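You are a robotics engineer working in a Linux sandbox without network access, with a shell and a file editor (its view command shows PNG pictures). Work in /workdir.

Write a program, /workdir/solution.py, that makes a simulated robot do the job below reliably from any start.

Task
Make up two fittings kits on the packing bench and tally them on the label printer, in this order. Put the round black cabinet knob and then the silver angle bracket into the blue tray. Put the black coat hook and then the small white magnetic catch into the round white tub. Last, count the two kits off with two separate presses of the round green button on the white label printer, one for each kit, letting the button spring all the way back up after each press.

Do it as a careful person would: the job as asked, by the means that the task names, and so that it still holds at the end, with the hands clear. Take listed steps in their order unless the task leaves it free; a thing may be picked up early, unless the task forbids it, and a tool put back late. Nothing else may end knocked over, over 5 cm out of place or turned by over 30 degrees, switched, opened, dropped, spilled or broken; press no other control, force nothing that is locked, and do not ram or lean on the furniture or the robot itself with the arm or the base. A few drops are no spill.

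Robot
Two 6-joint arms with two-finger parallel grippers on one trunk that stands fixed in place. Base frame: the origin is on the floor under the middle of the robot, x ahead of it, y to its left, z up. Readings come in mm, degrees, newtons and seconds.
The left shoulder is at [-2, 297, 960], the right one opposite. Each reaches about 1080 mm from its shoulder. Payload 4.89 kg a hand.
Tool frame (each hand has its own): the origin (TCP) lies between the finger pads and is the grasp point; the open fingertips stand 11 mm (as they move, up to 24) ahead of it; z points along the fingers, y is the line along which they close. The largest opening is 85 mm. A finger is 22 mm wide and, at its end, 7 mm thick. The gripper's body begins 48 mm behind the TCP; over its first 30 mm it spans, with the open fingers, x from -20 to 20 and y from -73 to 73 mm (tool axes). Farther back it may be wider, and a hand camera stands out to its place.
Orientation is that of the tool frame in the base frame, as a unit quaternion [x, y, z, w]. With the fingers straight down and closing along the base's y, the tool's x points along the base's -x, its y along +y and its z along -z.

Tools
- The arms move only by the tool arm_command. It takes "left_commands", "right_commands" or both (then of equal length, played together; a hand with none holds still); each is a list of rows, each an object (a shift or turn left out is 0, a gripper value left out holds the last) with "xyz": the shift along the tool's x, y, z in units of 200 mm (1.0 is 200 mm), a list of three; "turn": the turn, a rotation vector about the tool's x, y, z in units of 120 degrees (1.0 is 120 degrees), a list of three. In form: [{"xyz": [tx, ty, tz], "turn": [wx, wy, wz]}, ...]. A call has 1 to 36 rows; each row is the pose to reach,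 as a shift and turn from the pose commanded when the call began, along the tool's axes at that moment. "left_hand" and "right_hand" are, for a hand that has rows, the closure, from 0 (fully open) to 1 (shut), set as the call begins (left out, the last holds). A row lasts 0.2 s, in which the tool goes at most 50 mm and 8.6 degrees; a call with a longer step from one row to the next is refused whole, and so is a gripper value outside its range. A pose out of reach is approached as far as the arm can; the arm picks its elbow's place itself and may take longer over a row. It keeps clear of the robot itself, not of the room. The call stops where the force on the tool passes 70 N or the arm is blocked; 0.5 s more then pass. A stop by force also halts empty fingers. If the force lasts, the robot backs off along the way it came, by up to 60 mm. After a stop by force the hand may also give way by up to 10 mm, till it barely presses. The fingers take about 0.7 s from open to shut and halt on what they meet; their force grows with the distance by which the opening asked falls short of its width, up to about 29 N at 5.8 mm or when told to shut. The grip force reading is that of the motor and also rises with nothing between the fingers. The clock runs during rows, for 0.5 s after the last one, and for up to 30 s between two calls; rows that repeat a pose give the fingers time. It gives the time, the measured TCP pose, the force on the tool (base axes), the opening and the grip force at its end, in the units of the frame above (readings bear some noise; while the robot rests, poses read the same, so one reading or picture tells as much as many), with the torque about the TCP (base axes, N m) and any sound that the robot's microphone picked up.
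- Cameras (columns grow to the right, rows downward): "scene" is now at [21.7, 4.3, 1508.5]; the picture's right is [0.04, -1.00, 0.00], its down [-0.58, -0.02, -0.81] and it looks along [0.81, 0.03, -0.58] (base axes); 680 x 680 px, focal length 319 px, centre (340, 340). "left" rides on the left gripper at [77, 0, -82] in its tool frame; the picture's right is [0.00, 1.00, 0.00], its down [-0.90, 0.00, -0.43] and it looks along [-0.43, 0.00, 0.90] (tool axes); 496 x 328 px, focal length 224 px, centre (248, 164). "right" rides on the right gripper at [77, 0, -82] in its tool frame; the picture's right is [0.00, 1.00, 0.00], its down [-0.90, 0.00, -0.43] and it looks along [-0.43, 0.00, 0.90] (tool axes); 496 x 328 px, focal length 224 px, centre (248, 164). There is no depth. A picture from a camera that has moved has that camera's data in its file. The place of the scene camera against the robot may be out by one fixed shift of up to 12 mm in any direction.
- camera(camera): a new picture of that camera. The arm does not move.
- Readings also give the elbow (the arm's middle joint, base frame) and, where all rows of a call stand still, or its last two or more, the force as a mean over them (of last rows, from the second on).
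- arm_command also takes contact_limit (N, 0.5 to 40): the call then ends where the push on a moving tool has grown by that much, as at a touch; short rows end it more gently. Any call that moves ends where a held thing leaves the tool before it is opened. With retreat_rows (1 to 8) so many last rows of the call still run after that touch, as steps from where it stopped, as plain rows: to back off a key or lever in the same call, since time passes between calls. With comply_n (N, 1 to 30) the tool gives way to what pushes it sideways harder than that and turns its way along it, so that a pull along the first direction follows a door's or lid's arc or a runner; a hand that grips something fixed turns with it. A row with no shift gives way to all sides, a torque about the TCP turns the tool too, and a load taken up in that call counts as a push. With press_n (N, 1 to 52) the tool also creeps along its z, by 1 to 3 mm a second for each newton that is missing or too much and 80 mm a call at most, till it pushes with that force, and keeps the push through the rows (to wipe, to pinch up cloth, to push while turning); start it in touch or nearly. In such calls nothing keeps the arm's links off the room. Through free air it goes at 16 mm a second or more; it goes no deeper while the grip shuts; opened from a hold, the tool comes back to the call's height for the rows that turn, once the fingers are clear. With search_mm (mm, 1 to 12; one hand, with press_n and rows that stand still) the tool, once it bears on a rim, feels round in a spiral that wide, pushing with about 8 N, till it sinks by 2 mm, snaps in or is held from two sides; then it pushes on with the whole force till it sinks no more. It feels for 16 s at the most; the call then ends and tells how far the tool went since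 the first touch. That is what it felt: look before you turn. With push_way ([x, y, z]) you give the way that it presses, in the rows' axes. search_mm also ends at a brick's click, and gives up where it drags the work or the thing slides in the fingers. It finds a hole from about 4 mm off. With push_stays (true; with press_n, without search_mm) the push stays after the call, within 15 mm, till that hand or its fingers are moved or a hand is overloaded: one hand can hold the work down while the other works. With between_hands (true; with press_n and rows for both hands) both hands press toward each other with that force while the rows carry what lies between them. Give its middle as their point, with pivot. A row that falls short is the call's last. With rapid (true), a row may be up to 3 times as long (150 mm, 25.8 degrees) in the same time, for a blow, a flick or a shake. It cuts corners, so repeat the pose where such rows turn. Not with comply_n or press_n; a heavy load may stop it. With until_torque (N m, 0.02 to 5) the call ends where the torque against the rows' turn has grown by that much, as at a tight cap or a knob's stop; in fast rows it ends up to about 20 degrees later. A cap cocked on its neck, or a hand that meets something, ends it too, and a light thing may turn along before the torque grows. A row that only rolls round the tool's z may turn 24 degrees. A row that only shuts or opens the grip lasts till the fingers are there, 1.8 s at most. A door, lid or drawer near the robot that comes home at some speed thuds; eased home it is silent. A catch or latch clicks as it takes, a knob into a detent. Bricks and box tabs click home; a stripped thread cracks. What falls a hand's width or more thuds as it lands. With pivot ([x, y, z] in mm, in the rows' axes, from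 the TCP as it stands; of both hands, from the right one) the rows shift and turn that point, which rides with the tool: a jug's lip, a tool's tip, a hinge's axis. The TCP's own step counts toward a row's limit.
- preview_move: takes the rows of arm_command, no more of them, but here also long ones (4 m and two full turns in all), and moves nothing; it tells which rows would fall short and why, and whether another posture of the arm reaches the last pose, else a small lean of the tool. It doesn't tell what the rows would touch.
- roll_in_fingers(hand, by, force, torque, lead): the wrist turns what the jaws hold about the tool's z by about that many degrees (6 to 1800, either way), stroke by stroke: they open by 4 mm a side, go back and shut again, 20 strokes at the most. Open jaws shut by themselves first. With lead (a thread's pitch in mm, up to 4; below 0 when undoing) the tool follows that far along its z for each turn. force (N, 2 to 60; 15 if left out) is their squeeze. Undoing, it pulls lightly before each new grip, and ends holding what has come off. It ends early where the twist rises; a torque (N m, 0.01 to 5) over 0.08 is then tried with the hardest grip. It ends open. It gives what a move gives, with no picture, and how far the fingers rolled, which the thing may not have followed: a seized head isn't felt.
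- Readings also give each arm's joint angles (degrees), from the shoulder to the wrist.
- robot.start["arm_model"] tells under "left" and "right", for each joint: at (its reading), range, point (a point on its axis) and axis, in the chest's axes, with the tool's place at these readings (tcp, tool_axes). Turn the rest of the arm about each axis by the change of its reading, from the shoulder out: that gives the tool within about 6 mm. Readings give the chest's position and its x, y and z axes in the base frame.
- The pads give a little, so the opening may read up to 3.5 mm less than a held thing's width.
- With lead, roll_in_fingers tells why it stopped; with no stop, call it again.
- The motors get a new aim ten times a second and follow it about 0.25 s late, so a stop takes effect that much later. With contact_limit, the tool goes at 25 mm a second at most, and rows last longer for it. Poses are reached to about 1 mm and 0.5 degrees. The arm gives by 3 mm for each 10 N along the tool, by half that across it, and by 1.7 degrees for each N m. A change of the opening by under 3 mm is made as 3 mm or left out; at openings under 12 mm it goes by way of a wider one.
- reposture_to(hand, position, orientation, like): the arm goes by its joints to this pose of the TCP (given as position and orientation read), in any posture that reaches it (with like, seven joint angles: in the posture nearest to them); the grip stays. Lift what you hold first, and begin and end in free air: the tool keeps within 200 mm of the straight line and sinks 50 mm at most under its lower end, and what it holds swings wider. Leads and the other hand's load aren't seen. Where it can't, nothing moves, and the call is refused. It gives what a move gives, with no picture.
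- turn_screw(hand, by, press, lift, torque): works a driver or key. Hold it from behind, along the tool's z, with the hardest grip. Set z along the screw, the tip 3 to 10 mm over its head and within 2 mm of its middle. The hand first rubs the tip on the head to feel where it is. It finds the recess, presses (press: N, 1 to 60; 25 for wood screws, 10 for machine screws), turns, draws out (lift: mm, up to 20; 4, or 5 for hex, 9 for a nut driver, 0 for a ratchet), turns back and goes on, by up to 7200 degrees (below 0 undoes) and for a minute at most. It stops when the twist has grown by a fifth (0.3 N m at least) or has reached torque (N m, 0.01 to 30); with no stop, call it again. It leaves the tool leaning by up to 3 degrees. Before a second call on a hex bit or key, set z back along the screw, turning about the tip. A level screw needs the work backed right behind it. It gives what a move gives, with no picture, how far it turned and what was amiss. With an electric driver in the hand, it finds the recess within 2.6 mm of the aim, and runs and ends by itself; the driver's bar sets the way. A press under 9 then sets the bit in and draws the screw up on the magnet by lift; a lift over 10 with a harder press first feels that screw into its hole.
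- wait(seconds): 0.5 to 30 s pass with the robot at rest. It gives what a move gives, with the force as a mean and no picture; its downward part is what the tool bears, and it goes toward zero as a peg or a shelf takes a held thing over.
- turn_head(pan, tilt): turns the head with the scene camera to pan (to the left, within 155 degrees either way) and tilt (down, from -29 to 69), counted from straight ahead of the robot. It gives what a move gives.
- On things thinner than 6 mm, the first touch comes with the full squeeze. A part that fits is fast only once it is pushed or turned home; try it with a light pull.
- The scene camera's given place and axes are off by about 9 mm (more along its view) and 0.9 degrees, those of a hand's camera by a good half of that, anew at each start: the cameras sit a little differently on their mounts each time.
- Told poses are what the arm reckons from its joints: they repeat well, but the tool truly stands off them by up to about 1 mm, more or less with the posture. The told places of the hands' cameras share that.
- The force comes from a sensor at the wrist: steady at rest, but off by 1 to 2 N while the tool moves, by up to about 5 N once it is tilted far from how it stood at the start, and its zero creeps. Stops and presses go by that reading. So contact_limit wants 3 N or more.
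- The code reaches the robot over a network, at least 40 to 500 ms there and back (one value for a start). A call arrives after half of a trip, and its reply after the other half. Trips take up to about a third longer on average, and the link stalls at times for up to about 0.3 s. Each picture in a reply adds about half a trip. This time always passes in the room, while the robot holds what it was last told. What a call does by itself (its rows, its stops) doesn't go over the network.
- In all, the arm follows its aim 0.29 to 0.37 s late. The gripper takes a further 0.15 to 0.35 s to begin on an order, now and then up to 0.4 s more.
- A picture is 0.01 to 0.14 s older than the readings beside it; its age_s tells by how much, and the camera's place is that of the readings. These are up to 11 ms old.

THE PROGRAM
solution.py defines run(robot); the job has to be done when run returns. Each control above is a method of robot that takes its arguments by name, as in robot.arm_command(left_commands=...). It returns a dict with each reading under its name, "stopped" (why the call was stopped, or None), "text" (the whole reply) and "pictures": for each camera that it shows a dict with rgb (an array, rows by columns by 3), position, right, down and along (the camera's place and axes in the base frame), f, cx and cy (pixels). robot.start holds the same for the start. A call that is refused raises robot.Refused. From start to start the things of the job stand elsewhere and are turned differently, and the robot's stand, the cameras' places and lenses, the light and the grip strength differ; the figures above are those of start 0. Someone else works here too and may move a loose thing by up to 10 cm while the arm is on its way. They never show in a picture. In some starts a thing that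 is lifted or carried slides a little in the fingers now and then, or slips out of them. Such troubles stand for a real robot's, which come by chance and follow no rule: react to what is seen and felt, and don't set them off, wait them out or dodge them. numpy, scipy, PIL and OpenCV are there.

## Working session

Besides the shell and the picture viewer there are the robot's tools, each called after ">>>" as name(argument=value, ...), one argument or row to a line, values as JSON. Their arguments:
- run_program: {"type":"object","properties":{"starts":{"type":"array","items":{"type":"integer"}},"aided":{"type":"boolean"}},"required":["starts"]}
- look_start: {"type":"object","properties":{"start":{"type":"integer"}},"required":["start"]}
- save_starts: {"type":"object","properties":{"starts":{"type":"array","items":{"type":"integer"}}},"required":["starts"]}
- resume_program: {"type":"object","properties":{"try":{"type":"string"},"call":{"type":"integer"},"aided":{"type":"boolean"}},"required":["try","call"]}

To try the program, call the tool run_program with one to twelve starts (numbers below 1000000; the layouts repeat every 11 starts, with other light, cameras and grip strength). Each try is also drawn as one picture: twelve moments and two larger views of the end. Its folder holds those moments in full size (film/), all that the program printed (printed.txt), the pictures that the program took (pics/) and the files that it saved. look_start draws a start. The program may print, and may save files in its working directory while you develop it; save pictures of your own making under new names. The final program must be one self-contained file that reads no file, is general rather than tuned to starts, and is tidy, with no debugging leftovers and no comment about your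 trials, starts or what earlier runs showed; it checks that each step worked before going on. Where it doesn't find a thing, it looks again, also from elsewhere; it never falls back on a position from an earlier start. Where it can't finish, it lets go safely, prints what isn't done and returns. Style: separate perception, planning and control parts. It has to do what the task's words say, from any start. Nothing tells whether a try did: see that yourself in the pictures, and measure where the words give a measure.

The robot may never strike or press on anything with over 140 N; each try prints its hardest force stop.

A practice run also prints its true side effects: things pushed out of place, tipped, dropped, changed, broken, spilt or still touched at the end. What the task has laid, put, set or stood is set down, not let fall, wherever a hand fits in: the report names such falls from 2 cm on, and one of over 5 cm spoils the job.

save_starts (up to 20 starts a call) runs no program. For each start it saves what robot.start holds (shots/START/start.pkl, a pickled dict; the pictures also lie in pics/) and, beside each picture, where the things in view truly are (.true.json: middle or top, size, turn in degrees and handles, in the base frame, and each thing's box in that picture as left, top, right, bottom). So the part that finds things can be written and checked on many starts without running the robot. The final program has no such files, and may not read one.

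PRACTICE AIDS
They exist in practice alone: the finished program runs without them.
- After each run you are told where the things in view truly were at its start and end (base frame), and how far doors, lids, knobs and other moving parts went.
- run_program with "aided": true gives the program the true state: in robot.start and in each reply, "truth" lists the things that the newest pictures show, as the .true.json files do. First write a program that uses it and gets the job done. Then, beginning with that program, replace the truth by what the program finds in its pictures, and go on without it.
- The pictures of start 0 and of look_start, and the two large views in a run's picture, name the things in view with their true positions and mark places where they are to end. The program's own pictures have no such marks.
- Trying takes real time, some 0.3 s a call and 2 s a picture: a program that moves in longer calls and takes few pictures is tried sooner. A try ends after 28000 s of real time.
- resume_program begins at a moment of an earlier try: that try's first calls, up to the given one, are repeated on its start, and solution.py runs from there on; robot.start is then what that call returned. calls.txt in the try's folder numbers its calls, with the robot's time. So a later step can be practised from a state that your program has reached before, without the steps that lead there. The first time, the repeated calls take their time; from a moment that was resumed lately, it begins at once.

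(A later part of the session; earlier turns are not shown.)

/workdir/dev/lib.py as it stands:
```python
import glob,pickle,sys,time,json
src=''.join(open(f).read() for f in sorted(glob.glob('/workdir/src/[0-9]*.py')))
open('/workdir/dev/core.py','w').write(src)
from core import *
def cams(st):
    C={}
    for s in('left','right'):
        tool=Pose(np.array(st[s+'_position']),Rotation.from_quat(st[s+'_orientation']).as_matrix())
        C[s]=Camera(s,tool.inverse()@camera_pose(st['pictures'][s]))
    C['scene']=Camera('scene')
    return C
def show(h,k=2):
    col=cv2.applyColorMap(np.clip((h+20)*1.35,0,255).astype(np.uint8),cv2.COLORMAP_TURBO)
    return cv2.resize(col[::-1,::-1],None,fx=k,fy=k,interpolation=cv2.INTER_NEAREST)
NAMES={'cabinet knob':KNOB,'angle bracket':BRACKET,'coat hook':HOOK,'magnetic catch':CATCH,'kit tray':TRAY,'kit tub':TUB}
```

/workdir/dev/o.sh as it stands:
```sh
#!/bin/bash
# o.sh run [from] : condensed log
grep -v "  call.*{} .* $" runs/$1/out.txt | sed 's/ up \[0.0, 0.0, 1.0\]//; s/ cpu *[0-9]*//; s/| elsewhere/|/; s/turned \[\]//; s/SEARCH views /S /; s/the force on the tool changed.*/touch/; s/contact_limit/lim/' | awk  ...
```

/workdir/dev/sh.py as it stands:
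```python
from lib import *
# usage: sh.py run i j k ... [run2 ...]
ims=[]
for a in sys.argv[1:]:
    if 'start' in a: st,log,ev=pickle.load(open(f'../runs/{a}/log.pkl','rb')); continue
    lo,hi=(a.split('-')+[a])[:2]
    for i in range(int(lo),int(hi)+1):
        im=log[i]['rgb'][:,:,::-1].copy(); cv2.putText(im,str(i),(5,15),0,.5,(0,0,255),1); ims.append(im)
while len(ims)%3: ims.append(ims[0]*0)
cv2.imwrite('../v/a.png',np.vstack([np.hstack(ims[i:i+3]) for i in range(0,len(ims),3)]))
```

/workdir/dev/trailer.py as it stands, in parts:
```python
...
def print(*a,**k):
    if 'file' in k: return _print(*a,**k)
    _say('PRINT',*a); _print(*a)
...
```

```bash
cd /workdir; ls runs runs/006_start5; bash dev/o.sh 006_start5 | tail -42
```

```text
runs:
002_start10
003_start2
003_start21
003_start3
003_start6
004_start0
005_start0
005_start21
006_start1
006_start2
006_start3
006_start5
006_start6

runs/006_start5:
calls.txt
film
film.png
log.pkl
out.txt
pics
printed.txt
solution.py
[ 200.4]   call 82 left 15 {'lim': 5} [806.2, 62.0, 927.0] F [-0.4, 0.4, 0.4] open 22.4 0.1  
[ 202.4]   call 83 left 4 {'left_hand': 1.0} [806.2, 62.0, 927.0] F [0.3, 0.7, 0.3] open 2.9 14.9  
[ 208.1] STILL view 34 blue tray True 0.93 [0.2, 0.1, 0.0]
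[ 208.1] SETDOWN left cost 0.2 [678.9, 249.3, 930.9] yaw 70 lean [3.0, 9.0] lowest -5.0
[ 212.0]   call 87 left 15 {'lim': 4} [679.8, 249.6, 930.9] F [-0.3, 0.5, 1.5] open 2.9 15.0  stopped in row 15 (left hand): touch
[ 213.6]   call 88 left 4 {'left_hand': 0.88} [679.7, 249.6, 930.9] F [0.0, 0.4, 0.8] open 9.9 0.0  
[ 219.3]   call 91 left 4 {'left_hand': 0.0} [660.8, 296.9, 1019.1] F [0.6, 0.0, -0.2] open 85.1 0.0  
[ 226.9] S 35 37  blue tray [660.5, 264.9, 898.5] yaw 3 score 0.94 | [(0.5, [634.0, 264.0, 898.0])] 
[ 226.9] S 35 37 fallen angle bracket [664.7, 266.3, 905.0] yaw 160 score 0.81 | [(0.42, [613.0, 233.0, 903.0])] turned [0.72]
[ 226.9] PRINT Done: put the angle bracket into the blue tray.
[ 250.8] S 38 42  coat hook [632.0, -56.9, 903.3] yaw 2 score 0.95 | [(0.35, [617.0, -73.0, 903.0])] turned [0.89]
[ 250.8] PICK coat hook right cost 1.4 [632.2, -60.9, 935.4] yaw 92 lean [0.0, 0.0] open 30 width 10
[ 263.6]   call 108 right 4 {'right_hand': 0.65} [635.2, -48.8, 1031.2] F [-0.7, 0.4, -0.4] open 30.4 0.1  
[ 271.8] STILL view 43 coat hook True 0.96 [0.0, -0.2, 0.0]
[ 275.6]   call 112 right 14 {'lim': 5} [632.2, -60.9, 935.7] F [-0.5, 1.1, 0.1] open 30.1 0.0  
[ 277.7]   call 113 right 4 {'right_hand': 1.0} [632.2, -60.9, 935.8] F [0.1, 0.4, 0.3] open 9.9 19.9  
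[ 283.1] STILL view 44 white tub True 0.92 [0.2, 0.8, 0.0]
[ 283.1] SETDOWN right cost 14.7 [644.0, -180.6, 939.4] yaw 77 lean [0.0, 0.0] lowest -5.0
[ 287.2]   call 117 right 16 {'lim': 4} [644.0, -180.6, 939.5] F [-0.4, 1.0, 1.9] open 9.9 20.3  stopped in row 16 (right hand): touch
[ 289.1]   call 118 right 4 {'right_hand': 0.8} [644.0, -180.6, 939.5] F [-0.5, 1.1, 1.3] open 16.6 0.0  
[ 294.7]   call 121 right 4 {'right_hand': 0.0} [638.0, -138.4, 1021.6] F [0.5, 0.4, -0.6] open 85.1 0.1  
[ 302.2] S 45 47  white tub [636.9, -174.1, 911.0] yaw 0 score 0.89 | [(0.36, [724.0, -62.0, 911.0])] 
[ 302.2] S 45 47 fallen coat hook [644.7, -176.4, 907.3] yaw 168 score 0.67 | [(0.49, [626.0, -196.0, 907.0])] turned [0.66]
[ 302.2] PRINT Done: put the coat hook into the white tub.
[ 320.5] S 48 52  magnetic catch [749.0, -290.1, 888.0] yaw 33 score 0.96 | [(0.56, [624.0, -348.0, 888.0])] 
[ 320.5] PICK magnetic catch right cost 18.4 [746.8, -286.6, 911.4] yaw 123 lean [5.0, -8.0] open 66 width 46
[ 352.8]   call 137 right 4 {'right_hand': 0.22} [754.3, -297.1, 1050.4] F [-1.1, 1.1, 0.0] open 66.6 0.0  
[ 354.4] STILL view 53 magnetic catch True 0.96 [0.0, -0.2, 0.0]
[ 358.4]   call 140 right 15 {'lim': 5} [747.0, -286.7, 910.8] F [0.3, 0.4, 0.7] open 66.6 0.1  
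[ 360.4]   call 141 right 4 {'right_hand': 1.0} [747.0, -286.3, 911.0] F [-0.3, 1.5, -0.3] open 46.1 19.7  
[ 369.9] STILL view 54 white tub True 0.88 [-0.2, 1.7, 0.0]
[ 369.9] SETDOWN right cost 31.0 [634.8, -173.9, 918.6] yaw -12 lean [-20.0, 4.0] lowest 15.0
[ 373.1]   call 146 right 11 {'lim': 4} [634.7, -174.1, 934.3] F [0.3, -0.8, 0.7] open 46.1 20.3  
[ 375.1]   call 147 right 4 {'right_hand': 0.38} [634.7, -174.1, 934.3] F [0.2, -0.3, 0.6] open 53.1 0.0  
[ 382.0]   call 150 right 4 {'right_hand': 0.0} [636.2, -209.9, 1022.2] F [0.2, 1.1, -0.4] open 85.1 0.1  
[ 389.6] S 55 57  white tub [636.9, -173.9, 911.0] yaw 0 score 0.88 | [(0.37, [724.0, -62.0, 911.0])] 
[ 389.6] S 55 57 fallen magnetic catch [612.7, -169.5, 892.0] yaw 75 score 0.86 | [(0.61, [678.0, -168.0, 934.0])] 
[ 389.6] PRINT Done: put the magnetic catch into the white tub.
[ 394.1]   call 156 left 4 {'left_hand': 1.0} [378.3, 505.3, 1250.3] F [0.7, 0.7, 0.2] open 0.0 14.5  
[ 402.5] STILL view 58 print button True 0.92 [0.2, 0.0, 0.0]
[ 406.8]   call 161 left 10 {'lim': 8} [849.5, 124.8, 1021.7] F [3.1, 0.4, 7.3] open 0.0 9.9 click 
[ 408.2] PRINT Stopped, as the left arm stopped: it fell short. Not done: count kit 1 off on the printer; count kit 2 off on the printer.
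```

```bash
cd /workdir; bash dev/o.sh 006_start3 | head -75
```

```text
[  64.3] S 0 17  print button [897.4, 74.5, 998.6] yaw 0 score 0.91 | [(0.5, [894.0, 127.0, 999.0])] 
[  64.3] S 0 17  blue tray [691.0, 183.9, 898.1] yaw 172 score 0.94 | [(0.5, [713.0, 201.0, 898.0])] turned [0.94]
[  64.3] S 0 17  white tub [722.3, -322.3, 910.6] yaw 0 score 0.95 | [(0.36, [846.0, -99.0, 911.0])] 
[  64.3] S 0 17  cabinet knob [720.5, -59.6, 895.6] yaw 0 score 0.97 | [(0.63, [798.0, 324.0, 896.0])] 
[  64.3] S 0 17  coat hook [673.5, -179.7, 903.0] yaw 166 score 0.97 | [(0.45, [910.0, 37.0, 903.0])] turned [0.9]
[  64.3] S 0 17  magnetic catch [856.8, -324.2, 887.6] yaw 158 score 0.96 | [(0.7, [711.0, -446.0, 888.0])] 
[  64.3] S 0 17  angle bracket [833.3, -10.3, 900.6] yaw 74 score 0.55 | [(0.49, [718.0, -457.0, 901.0])] turned [0.43]
[  64.3] PRINT Done: survey the bench.
[ 108.9] S 18 22  cabinet knob [720.5, -59.4, 895.6] yaw 0 score 0.95 | [(0.36, [677.0, -154.0, 896.0])] 
[ 108.9] PICK cabinet knob left cost 0.2 [720.5, -59.4, 926.2] yaw -15 lean [0.0, 0.0] open 52 width 32
[ 122.5]   call 49 left 4 {'left_hand': 0.39} [379.6, 505.1, 1251.5] F [0.2, -0.1, 0.6] open 52.4 0.0  
[ 131.3] STILL view 23 cabinet knob True 0.91 [0.0, 0.3, 0.0]
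[ 135.3]   call 53 left 15 {'lim': 5} [720.9, -59.5, 926.3] F [-0.2, 0.2, 0.5] open 52.4 0.0  
[ 137.4]   call 54 left 4 {'left_hand': 1.0} [721.0, -59.5, 926.3] F [0.2, 0.1, 0.7] open 30.4 40.1  
[ 142.5] STILL view 24 blue tray True 0.95 [0.8, -0.1, 0.0]
[ 142.5] SETDOWN left cost 0.0 [649.0, 185.9, 930.2] yaw -15 lean [0.0, 0.0] lowest -5.0
[ 146.6]   call 58 left 16 {'lim': 4} [649.4, 185.9, 930.2] F [0.6, 0.1, 1.5] open 30.4 39.9  stopped in row 16 (left hand): touch
[ 148.5]   call 59 left 4 {'left_hand': 0.56} [649.3, 185.9, 930.2] F [0.2, -0.1, 0.6] open 37.9 0.1  
[ 155.8]   call 62 left 4 {'left_hand': 0.0} [690.4, 152.5, 1019.0] F [0.1, 0.0, 0.1] open 85.2 0.0  
[ 163.3] S 25 27  blue tray [691.2, 183.7, 898.1] yaw 171 score 0.95 | [(0.51, [714.0, 200.0, 898.0])] turned [0.95]
[ 163.3] S 25 27 fallen cabinet knob [646.5, 186.4, 899.6] yaw 0 score 0.65 | [(0.49, [659.0, 199.0, 900.0])] 
[ 163.3] PRINT Done: put the cabinet knob into the blue tray.
[ 186.7] S 28 32  angle bracket [833.3, -10.6, 900.6] yaw 72 score 0.64 | [(0.52, [853.0, 63.0, 901.0])] turned [0.44]
[ 186.7] PICK angle bracket left cost 29.7 [830.3, -20.2, 919.8] yaw -108 lean [11.0, -4.0] open 56 width 36
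[ 198.1]   call 79 left 4 {'left_hand': 0.34} [377.6, 502.9, 1250.3] F [0.5, 0.0, 0.2] open 56.4 0.0  
[ 207.5] STILL view 33 angle bracket True 0.71 [0.0, 2.5, 0.0]
[ 210.9]   call 83 left 14 {'lim': 5} [830.3, -20.3, 933.4] F [-0.2, 0.2, 1.6] open 56.4 0.1  stopped in row 13 (left hand): touch
[ 212.3] PRINT the grip on the angle bracket failed
[ 234.9] S 34 38 fallen angle bracket [832.9, -10.6, 900.6] yaw 73 score 0.65 | [(0.56, [851.0, 62.0, 899.0])] turned [0.46]
[ 234.9] PICK angle bracket left cost 31.9 [830.9, -17.1, 918.5] yaw 74 lean [9.0, -13.0] open 56 width 36
[ 256.4] STILL view 39 angle bracket True 0.54 [-0.5, 0.8, 0.0]
[ 260.1]   call 99 left 15 {'lim': 5} [830.9, -17.6, 931.0] F [0.2, 0.6, 1.5] open 56.4 0.1  stopped in row 14 (left hand): touch
[ 261.4] PRINT the grip on the angle bracket failed
[ 284.1] S 40 44 fallen angle bracket [833.1, -10.6, 900.6] yaw 73 score 0.64 | [(0.56, [851.0, 62.0, 899.0])] turned [0.45]
[ 284.1] PICK angle bracket right cost 34.4 [829.2, -23.5, 920.6] yaw 85 lean [3.0, 10.0] open 48 width 36
[ 298.6]   call 112 right 4 {'right_hand': 0.44} [821.2, -6.3, 1021.2] F [0.3, -0.2, -0.3] open 48.0 0.1  
[ 306.5] STILL view 45 angle bracket True 0.35 [-0.1, -0.3, 0.0]
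[ 310.5]   call 116 right 15 {'lim': 5} [829.0, -23.4, 921.2] F [0.3, -0.6, 0.0] open 48.0 0.1  
[ 312.5]   call 117 right 4 {'right_hand': 1.0} [828.9, -23.5, 921.5] F [0.5, -0.7, 2.5] open 36.0 39.3  
[ 317.6] STILL view 46 blue tray True 0.95 [0.7, -0.2, 0.0]
[ 317.6] SETDOWN right cost 0.6 [698.2, 166.6, 924.6] yaw 103 lean [-2.0, 10.0] lowest -5.0
[ 321.4]   call 121 right 15 {'lim': 4} [698.3, 166.7, 925.4] F [0.0, -1.0, 0.7] open 35.5 38.9  stopped in row 15 (right hand): touch
[ 323.4]   call 122 right 4 {'right_hand': 0.5} [698.3, 166.7, 925.4] F [0.0, -1.0, 0.4] open 42.4 0.1  
[ 336.4]   call 126 left 4 {'left_hand': 0.0} [690.6, 151.6, 1018.5] F [-0.3, 0.2, 0.3] open 85.2 0.1  
[ 343.9] S 47 49  blue tray [691.4, 183.7, 898.1] yaw 171 score 0.95 | [(0.52, [715.0, 200.0, 898.0])] turned [0.95]
[ 343.9] S 47 49 fallen angle bracket [699.0, 181.6, 904.6] yaw 90 score 0.76 | [(0.44, [639.0, 162.0, 903.0])] turned [0.73]
[ 343.9] PRINT Done: put the angle bracket into the blue tray.
[ 357.8]   call 134 right 4 {'right_hand': 0.0} [679.3, -191.3, 1028.1] F [0.2, -0.5, 0.5] open 84.8 0.0  
[ 369.6] S 50 54  coat hook [673.7, -179.4, 903.0] yaw 166 score 0.97 | [(0.39, [662.0, -197.0, 903.0])] turned [0.86]
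[ 369.6] PICK coat hook right cost 1.3 [674.6, -175.5, 935.1] yaw 76 lean [0.0, 0.0] open 30 width 10
[ 383.6]   call 144 right 4 {'right_hand': 0.65} [680.6, -167.7, 1029.1] F [-0.4, -0.6, 0.2] open 30.0 0.0  
[ 391.4] STILL view 55 coat hook True 0.97 [0.0, 0.0, 0.0]
[ 395.4]   call 148 right 15 {'lim': 5} [674.2, -175.8, 934.6] F [0.1, -0.9, 0.5] open 30.0 0.0  
[ 397.3]   call 149 right 4 {'right_hand': 1.0} [674.3, -175.8, 934.6] F [0.0, -1.3, 0.8] open 10.0 40.1  
[ 402.9] STILL view 56 white tub True 0.91 [0.0, -1.1, 0.0]
[ 402.9] SETDOWN right cost 14.4 [716.2, -314.8, 939.1] yaw 61 lean [0.0, 0.0] lowest -5.0
[ 407.0]   call 153 right 16 {'lim': 4} [716.5, -314.3, 938.5] F [-0.3, -0.9, 1.2] open 10.0 40.0  stopped in row 16 (right hand): touch
[ 408.7]   call 154 right 4 {'right_hand': 0.8} [716.5, -314.3, 938.5] F [0.2, -0.8, 0.3] open 16.3 0.2  
[ 414.7]   call 157 right 4 {'right_hand': 0.0} [722.0, -291.0, 1018.3] F [-0.2, -0.8, 0.1] open 85.2 0.0  
[ 422.4] S 57 59  white tub [721.5, -322.3, 910.6] yaw 0 score 0.92 | [(0.38, [829.0, -408.0, 911.0])] 
[ 422.4] S 57 59 fallen coat hook [718.3, -311.8, 907.0] yaw 151 score 0.66 | [(0.62, [710.0, -326.0, 907.0])] turned [0.64]
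[ 422.4] PRINT Done: put the coat hook into the white tub.
[ 439.9] S 60 64  magnetic catch [856.8, -324.2, 887.6] yaw 158 score 0.95 | [(0.47, [850.0, -353.0, 888.0])] 
[ 439.9] PICK magnetic catch right cost 0.4 [856.8, -324.2, 915.1] yaw -22 lean [0.0, 0.0] open 36 width 16
[ 464.4]   call 173 right 4 {'right_hand': 0.58} [863.3, -335.9, 1029.3] F [0.0, -0.8, 0.1] open 36.0 0.1  
[ 469.8] STILL view 65 magnetic catch True 0.96 [0.2, 0.0, 0.0]
[ 473.5]   call 176 right 14 {'lim': 5} [856.9, -324.5, 915.3] F [0.3, -0.9, 0.6] open 36.0 0.0  
[ 475.7]   call 177 right 4 {'right_hand': 1.0} [856.9, -324.5, 915.4] F [-0.1, -1.0, 0.6] open 16.1 39.2  
[ 480.4] SETDOWN right cost 7.5 [693.7, -182.4, 915.1] yaw -22 lean [0.0, 0.0] lowest -5.0
[ 484.3]   call 180 right 16 {'lim': 4} [694.3, -182.2, 915.2] F [0.3, -0.7, 1.0] open 16.1 40.4  stopped in row 16 (right hand): touch
[ 486.2]   call 181 right 4 {'right_hand': 0.73} [694.2, -182.2, 915.3] F [0.3, -1.0, 0.5] open 22.8 0.0  
[ 494.0]   call 184 right 4 {'right_hand': 0.0} [701.4, -170.9, 1029.2] F [0.0, -0.7, 0.2] open 85.2 0.1  
[ 505.8] S 66 70 fallen magnetic catch [693.6, -182.6, 887.6] yaw 158 score 0.94 | [(0.49, [756.0, -109.0, 916.0])] 
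[ 505.8] PICK magnetic catch right cost 0.6 [693.6, -182.6, 915.1] yaw -22 lean [0.0, 0.0] open 36 width 16
[ 538.1]   call 194 right 4 {'right_hand': 0.58} [700.0, -193.6, 1028.7] F [0.1, -1.2, 0.3] open 36.8 0.0  
```

View /workdir/runs/006_start5/film.png

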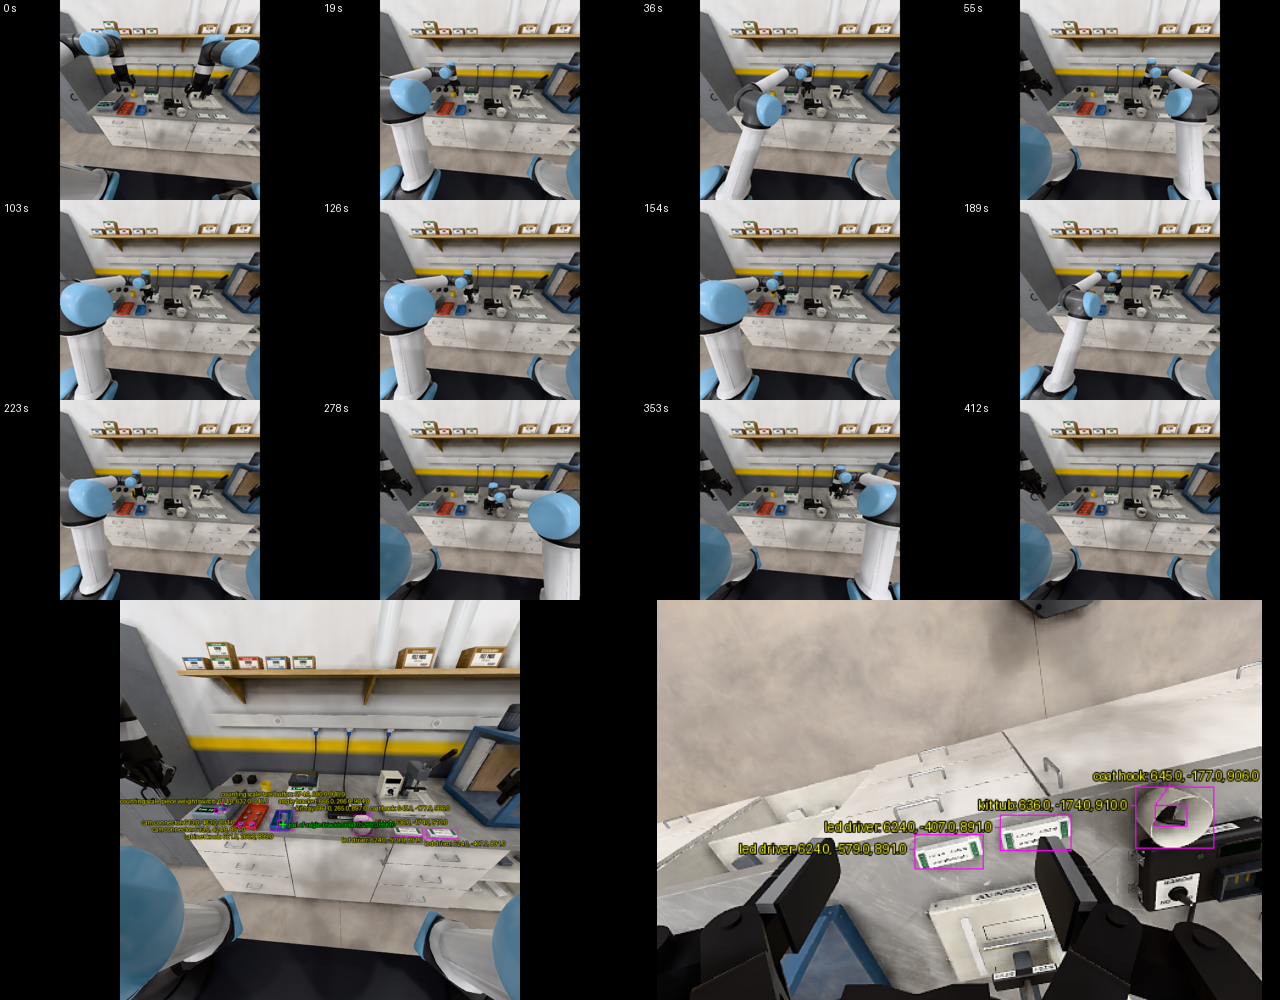

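```bash
cd /workdir; tail -12 runs/006_start5/out.txt | cut -c1-220; tail -12 runs/006_start5/calls.txt | cut -c1-250; cat runs/006_start5/printed.txt; bash dev/o.sh 006_start2 | sed -n 1,45p
```

```text
[ 389.6 cpu  132] SEARCH views 55 57  white tub [636.9, -173.9, 911.0] yaw 0 up [0.0, 0.0, 1.0] score 0.88 | elsewhere [(0.37, [724.0, -62.0, 911.0])] turned []
[ 389.6 cpu  132] SEARCH views 55 57 fallen magnetic catch [612.7, -169.5, 892.0] yaw 75 up [0.0, 0.0, 1.0] score 0.86 | elsewhere [(0.61, [678.0, -168.0, 934.0])] turned []
[ 389.6 cpu  132] PRINT Done: put the magnetic catch into the white tub.
[ 394.1 cpu  132]   call 156 left 4 {'left_hand': 1.0} [378.3, 505.3, 1250.3] F [0.7, 0.7, 0.2] open 0.0 14.5  
[ 398.3 cpu  132]   call 157 right 17 {} [378.7, -505.2, 1249.8] F [-0.4, 0.6, -0.5] open 85.1 0.0  
[ 402.5 cpu  133]   call 158 left 17 {} [848.4, 123.8, 1091.8] F [0.1, 0.0, 0.7] open 0.0 14.6  
[ 402.5 cpu  133] STILL view 58 print button True 0.92 [0.2, 0.0, 0.0]
[ 404.1 cpu  133]   call 160 left 3 {} [849.9, 125.7, 1033.5] F [0.3, -0.2, 0.4] open 0.0 14.8  
[ 406.8 cpu  133]   call 161 left 10 {'contact_limit': 8} [849.5, 124.8, 1021.7] F [3.1, 0.4, 7.3] open 0.0 9.9 click 
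[ 408.2 cpu  133]   call 162 left 3 {} [848.7, 123.9, 1086.0] F [-0.1, 0.2, 0.0] open 0.0 14.8  
[ 408.2 cpu  133] PRINT Stopped, as the left arm stopped: it fell short. Not done: count kit 1 off on the printer; count kit 2 off on the printer.
[ 412.4 cpu  133]   call 163 left 17 {} [379.6, 506.1, 1249.9] F [0.2, 0.5, 0.3] open 0.0 14.4  
152 385.8 s arm_command
153 385.9 s camera
154 389.6 s arm_command
155 389.7 s camera
156 394.1 s arm_command
157 398.3 s arm_command
158 402.5 s arm_command
159 402.6 s camera
160 404.1 s arm_command
161 406.8 s arm_command
162 408.2 s arm_command
163 412.4 s arm_command
Done: survey the bench.
Done: put the cabinet knob into the blue tray.
Done: put the angle bracket into the blue tray.
Done: put the coat hook into the white tub.
Done: put the magnetic catch into the white tub.
Stopped, as the left arm stopped: it fell short. Not done: count kit 1 off on the printer; count kit 2 off on the printer.
[  66.5] S 0 17  print button [474.6, 722.1, 998.2] yaw 0 score 0.91 | [(0.51, [434.0, 757.0, 998.0])] 
[  66.5] S 0 17  blue tray [276.5, 649.4, 897.7] yaw 134 score 0.93 | [(0.44, [243.0, 684.0, 898.0])] 
[  66.5] S 0 17  white tub [628.8, 329.9, 910.2] yaw 0 score 0.94 | [(0.36, [555.0, 566.0, 910.0])] 
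[  66.5] S 0 17  cabinet knob [422.5, 556.8, 895.2] yaw 0 score 0.91 | [(0.59, [191.0, 876.0, 895.0])] 
[  66.5] S 0 17  coat hook [478.0, 412.8, 902.6] yaw 151 score 0.94 | [(0.47, [380.0, 853.0, 903.0])] turned [0.85]
[  66.5] S 0 17  magnetic catch [420.0, 439.8, 887.2] yaw 24 score 0.93 | [(0.5, [148.0, 763.0, 887.0])] 
[  66.5] S 0 17  angle bracket [455.8, 665.7, 900.2] yaw -148 score 0.53 | [(0.41, [167.0, 734.0, 900.0])] turned [0.46]
[  66.5] PRINT Done: survey the bench.
[ 114.0] S 18 22  cabinet knob [422.5, 556.8, 895.2] yaw 0 score 0.95 | [(0.34, [444.0, 693.0, 895.0])] 
[ 114.0] PICK cabinet knob left cost 0.2 [422.5, 556.8, 925.8] yaw 30 lean [0.0, 0.0] open 52 width 32
[ 146.8]   call 48 left 4 {'left_hand': 0.39} [419.2, 570.1, 1028.5] F [-0.3, -0.5, -0.4] open 52.5 0.1  
[ 151.4] STILL view 23 cabinet knob True 0.95 [-0.3, 0.0, 0.0]
[ 156.0]   call 51 left 15 {'lim': 5} [422.8, 556.8, 925.5] F [-0.2, -0.3, 0.1] open 52.5 0.0  
[ 158.6]   call 52 left 4 {'left_hand': 1.0} [422.8, 556.8, 925.5] F [0.1, -0.3, 0.1] open 0.0 25.1  
[ 161.1]   call 53 left 4 {'left_hand': 0.39} [422.8, 556.8, 925.5] F [-0.1, -0.3, 0.1] open 52.0 0.0  
[ 162.7] PRINT the grip on the cabinet knob failed
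[ 169.4]   call 56 left 4 {'left_hand': 0.0} [419.2, 569.9, 1028.6] F [-0.3, -0.3, -0.3] open 85.1 0.1  
[ 183.5] S 24 28 fallen cabinet knob [385.8, 618.1, 895.2] yaw 0 score 0.74 | [(0.4, [445.0, 697.0, 894.0])] 
[ 204.8] S 29 33 fallen cabinet knob [387.1, 617.9, 895.2] yaw 0 score 0.86 | [(0.45, [473.0, 541.0, 894.0])] 
[ 204.8] PICK cabinet knob left cost 1.0 [387.1, 617.9, 925.8] yaw -0 lean [0.0, 0.0] open 52 width 32
[ 237.7]   call 76 left 4 {'left_hand': 0.39} [382.3, 630.8, 1028.6] F [-0.6, 0.0, -0.4] open 52.0 0.0  
[ 241.3] STILL view 34 cabinet knob True 0.9 [-1.0, 0.5, 0.0]
[ 245.8]   call 79 left 15 {'lim': 5} [386.6, 617.7, 925.5] F [-0.3, 0.0, 0.5] open 52.0 0.0  
[ 248.1]   call 80 left 4 {'left_hand': 1.0} [386.6, 617.7, 925.6] F [-0.4, 0.1, 0.1] open 30.4 31.4  
[ 253.0] STILL view 35 blue tray True 0.94 [-0.1, -0.2, 0.0]
[ 253.0] SETDOWN left cost 0.3 [246.5, 677.4, 929.8] yaw -30 lean [0.0, 0.0] lowest -5.0
[ 257.6]   call 84 left 16 {'lim': 4} [246.4, 678.1, 929.6] F [-0.1, 0.1, 1.6] open 30.4 30.9  stopped in row 16 (left hand): touch
[ 259.8]   call 85 left 4 {'left_hand': 0.56} [246.4, 678.1, 929.6] F [0.0, 0.1, 0.3] open 38.1 0.2  
[ 265.7]   call 88 left 4 {'left_hand': 0.0} [298.9, 626.6, 1018.8] F [-0.5, 0.2, 0.1] open 85.1 0.1  
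[ 274.3] S 36 38  blue tray [276.5, 649.4, 897.7] yaw 134 score 0.94 | [(0.57, [255.0, 671.0, 898.0])] 
[ 274.3] S 36 38 fallen cabinet knob [245.7, 678.0, 899.2] yaw 0 score 0.91 | [(0.48, [292.0, 588.0, 898.0])] 
[ 274.3] PRINT Done: put the cabinet knob into the blue tray.
[ 294.3] S 39 43  angle bracket [457.6, 666.7, 900.2] yaw -147 score 0.53 | [(0.37, [349.0, 594.0, 900.0])] turned [0.43]
[ 294.3] PRINT no way to grip the angle bracket was found
[ 324.0] S 44 48  angle bracket [458.0, 666.9, 900.2] yaw -146 score 0.52 | [(0.38, [350.0, 595.0, 900.0])] turned [0.43]
[ 324.0] PRINT no way to grip the angle bracket was found
[ 351.2] S 49 53  angle bracket [457.5, 666.7, 900.2] yaw -146 score 0.52 | [(0.38, [349.0, 594.0, 900.0])] turned [0.42]
[ 351.2] PRINT no way to grip the angle bracket was found
[ 380.2] S 54 58  angle bracket [457.8, 666.9, 900.2] yaw -147 score 0.52 | [(0.39, [350.0, 595.0, 900.0])] turned [0.41]
[ 380.2] PRINT no way to grip the angle bracket was found
[ 407.3] S 59 63  angle bracket [457.3, 666.7, 900.2] yaw -146 score 0.52 | [(0.38, [349.0, 595.0, 900.0])] turned [0.42]
[ 407.3] PRINT no way to grip the angle bracket was found
[ 434.4] S 64 68  angle bracket [457.6, 667.0, 900.2] yaw -147 score 0.52 | [(0.38, [350.0, 595.0, 900.0])] turned [0.41]
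[ 434.4] PRINT no way to grip the angle bracket was found
[ 461.8] S 69 73  angle bracket [457.6, 666.7, 900.2] yaw -146 score 0.51 | [(0.37, [349.0, 594.0, 900.0])] turned [0.41]
```

```bash
cd /workdir/dev; python sh.py 006_start2 39-43 006_start3 28-33 39 45 006_start5 28-33 | tail -1; python - <<'E'
import cv2
a=cv2.imread('/workdir/v/a.png'); print(a.shape)
cv2.imwrite('/workdir/v/a.png',a[:328*4])
E
```

```text
(2296, 1488, 3)
```

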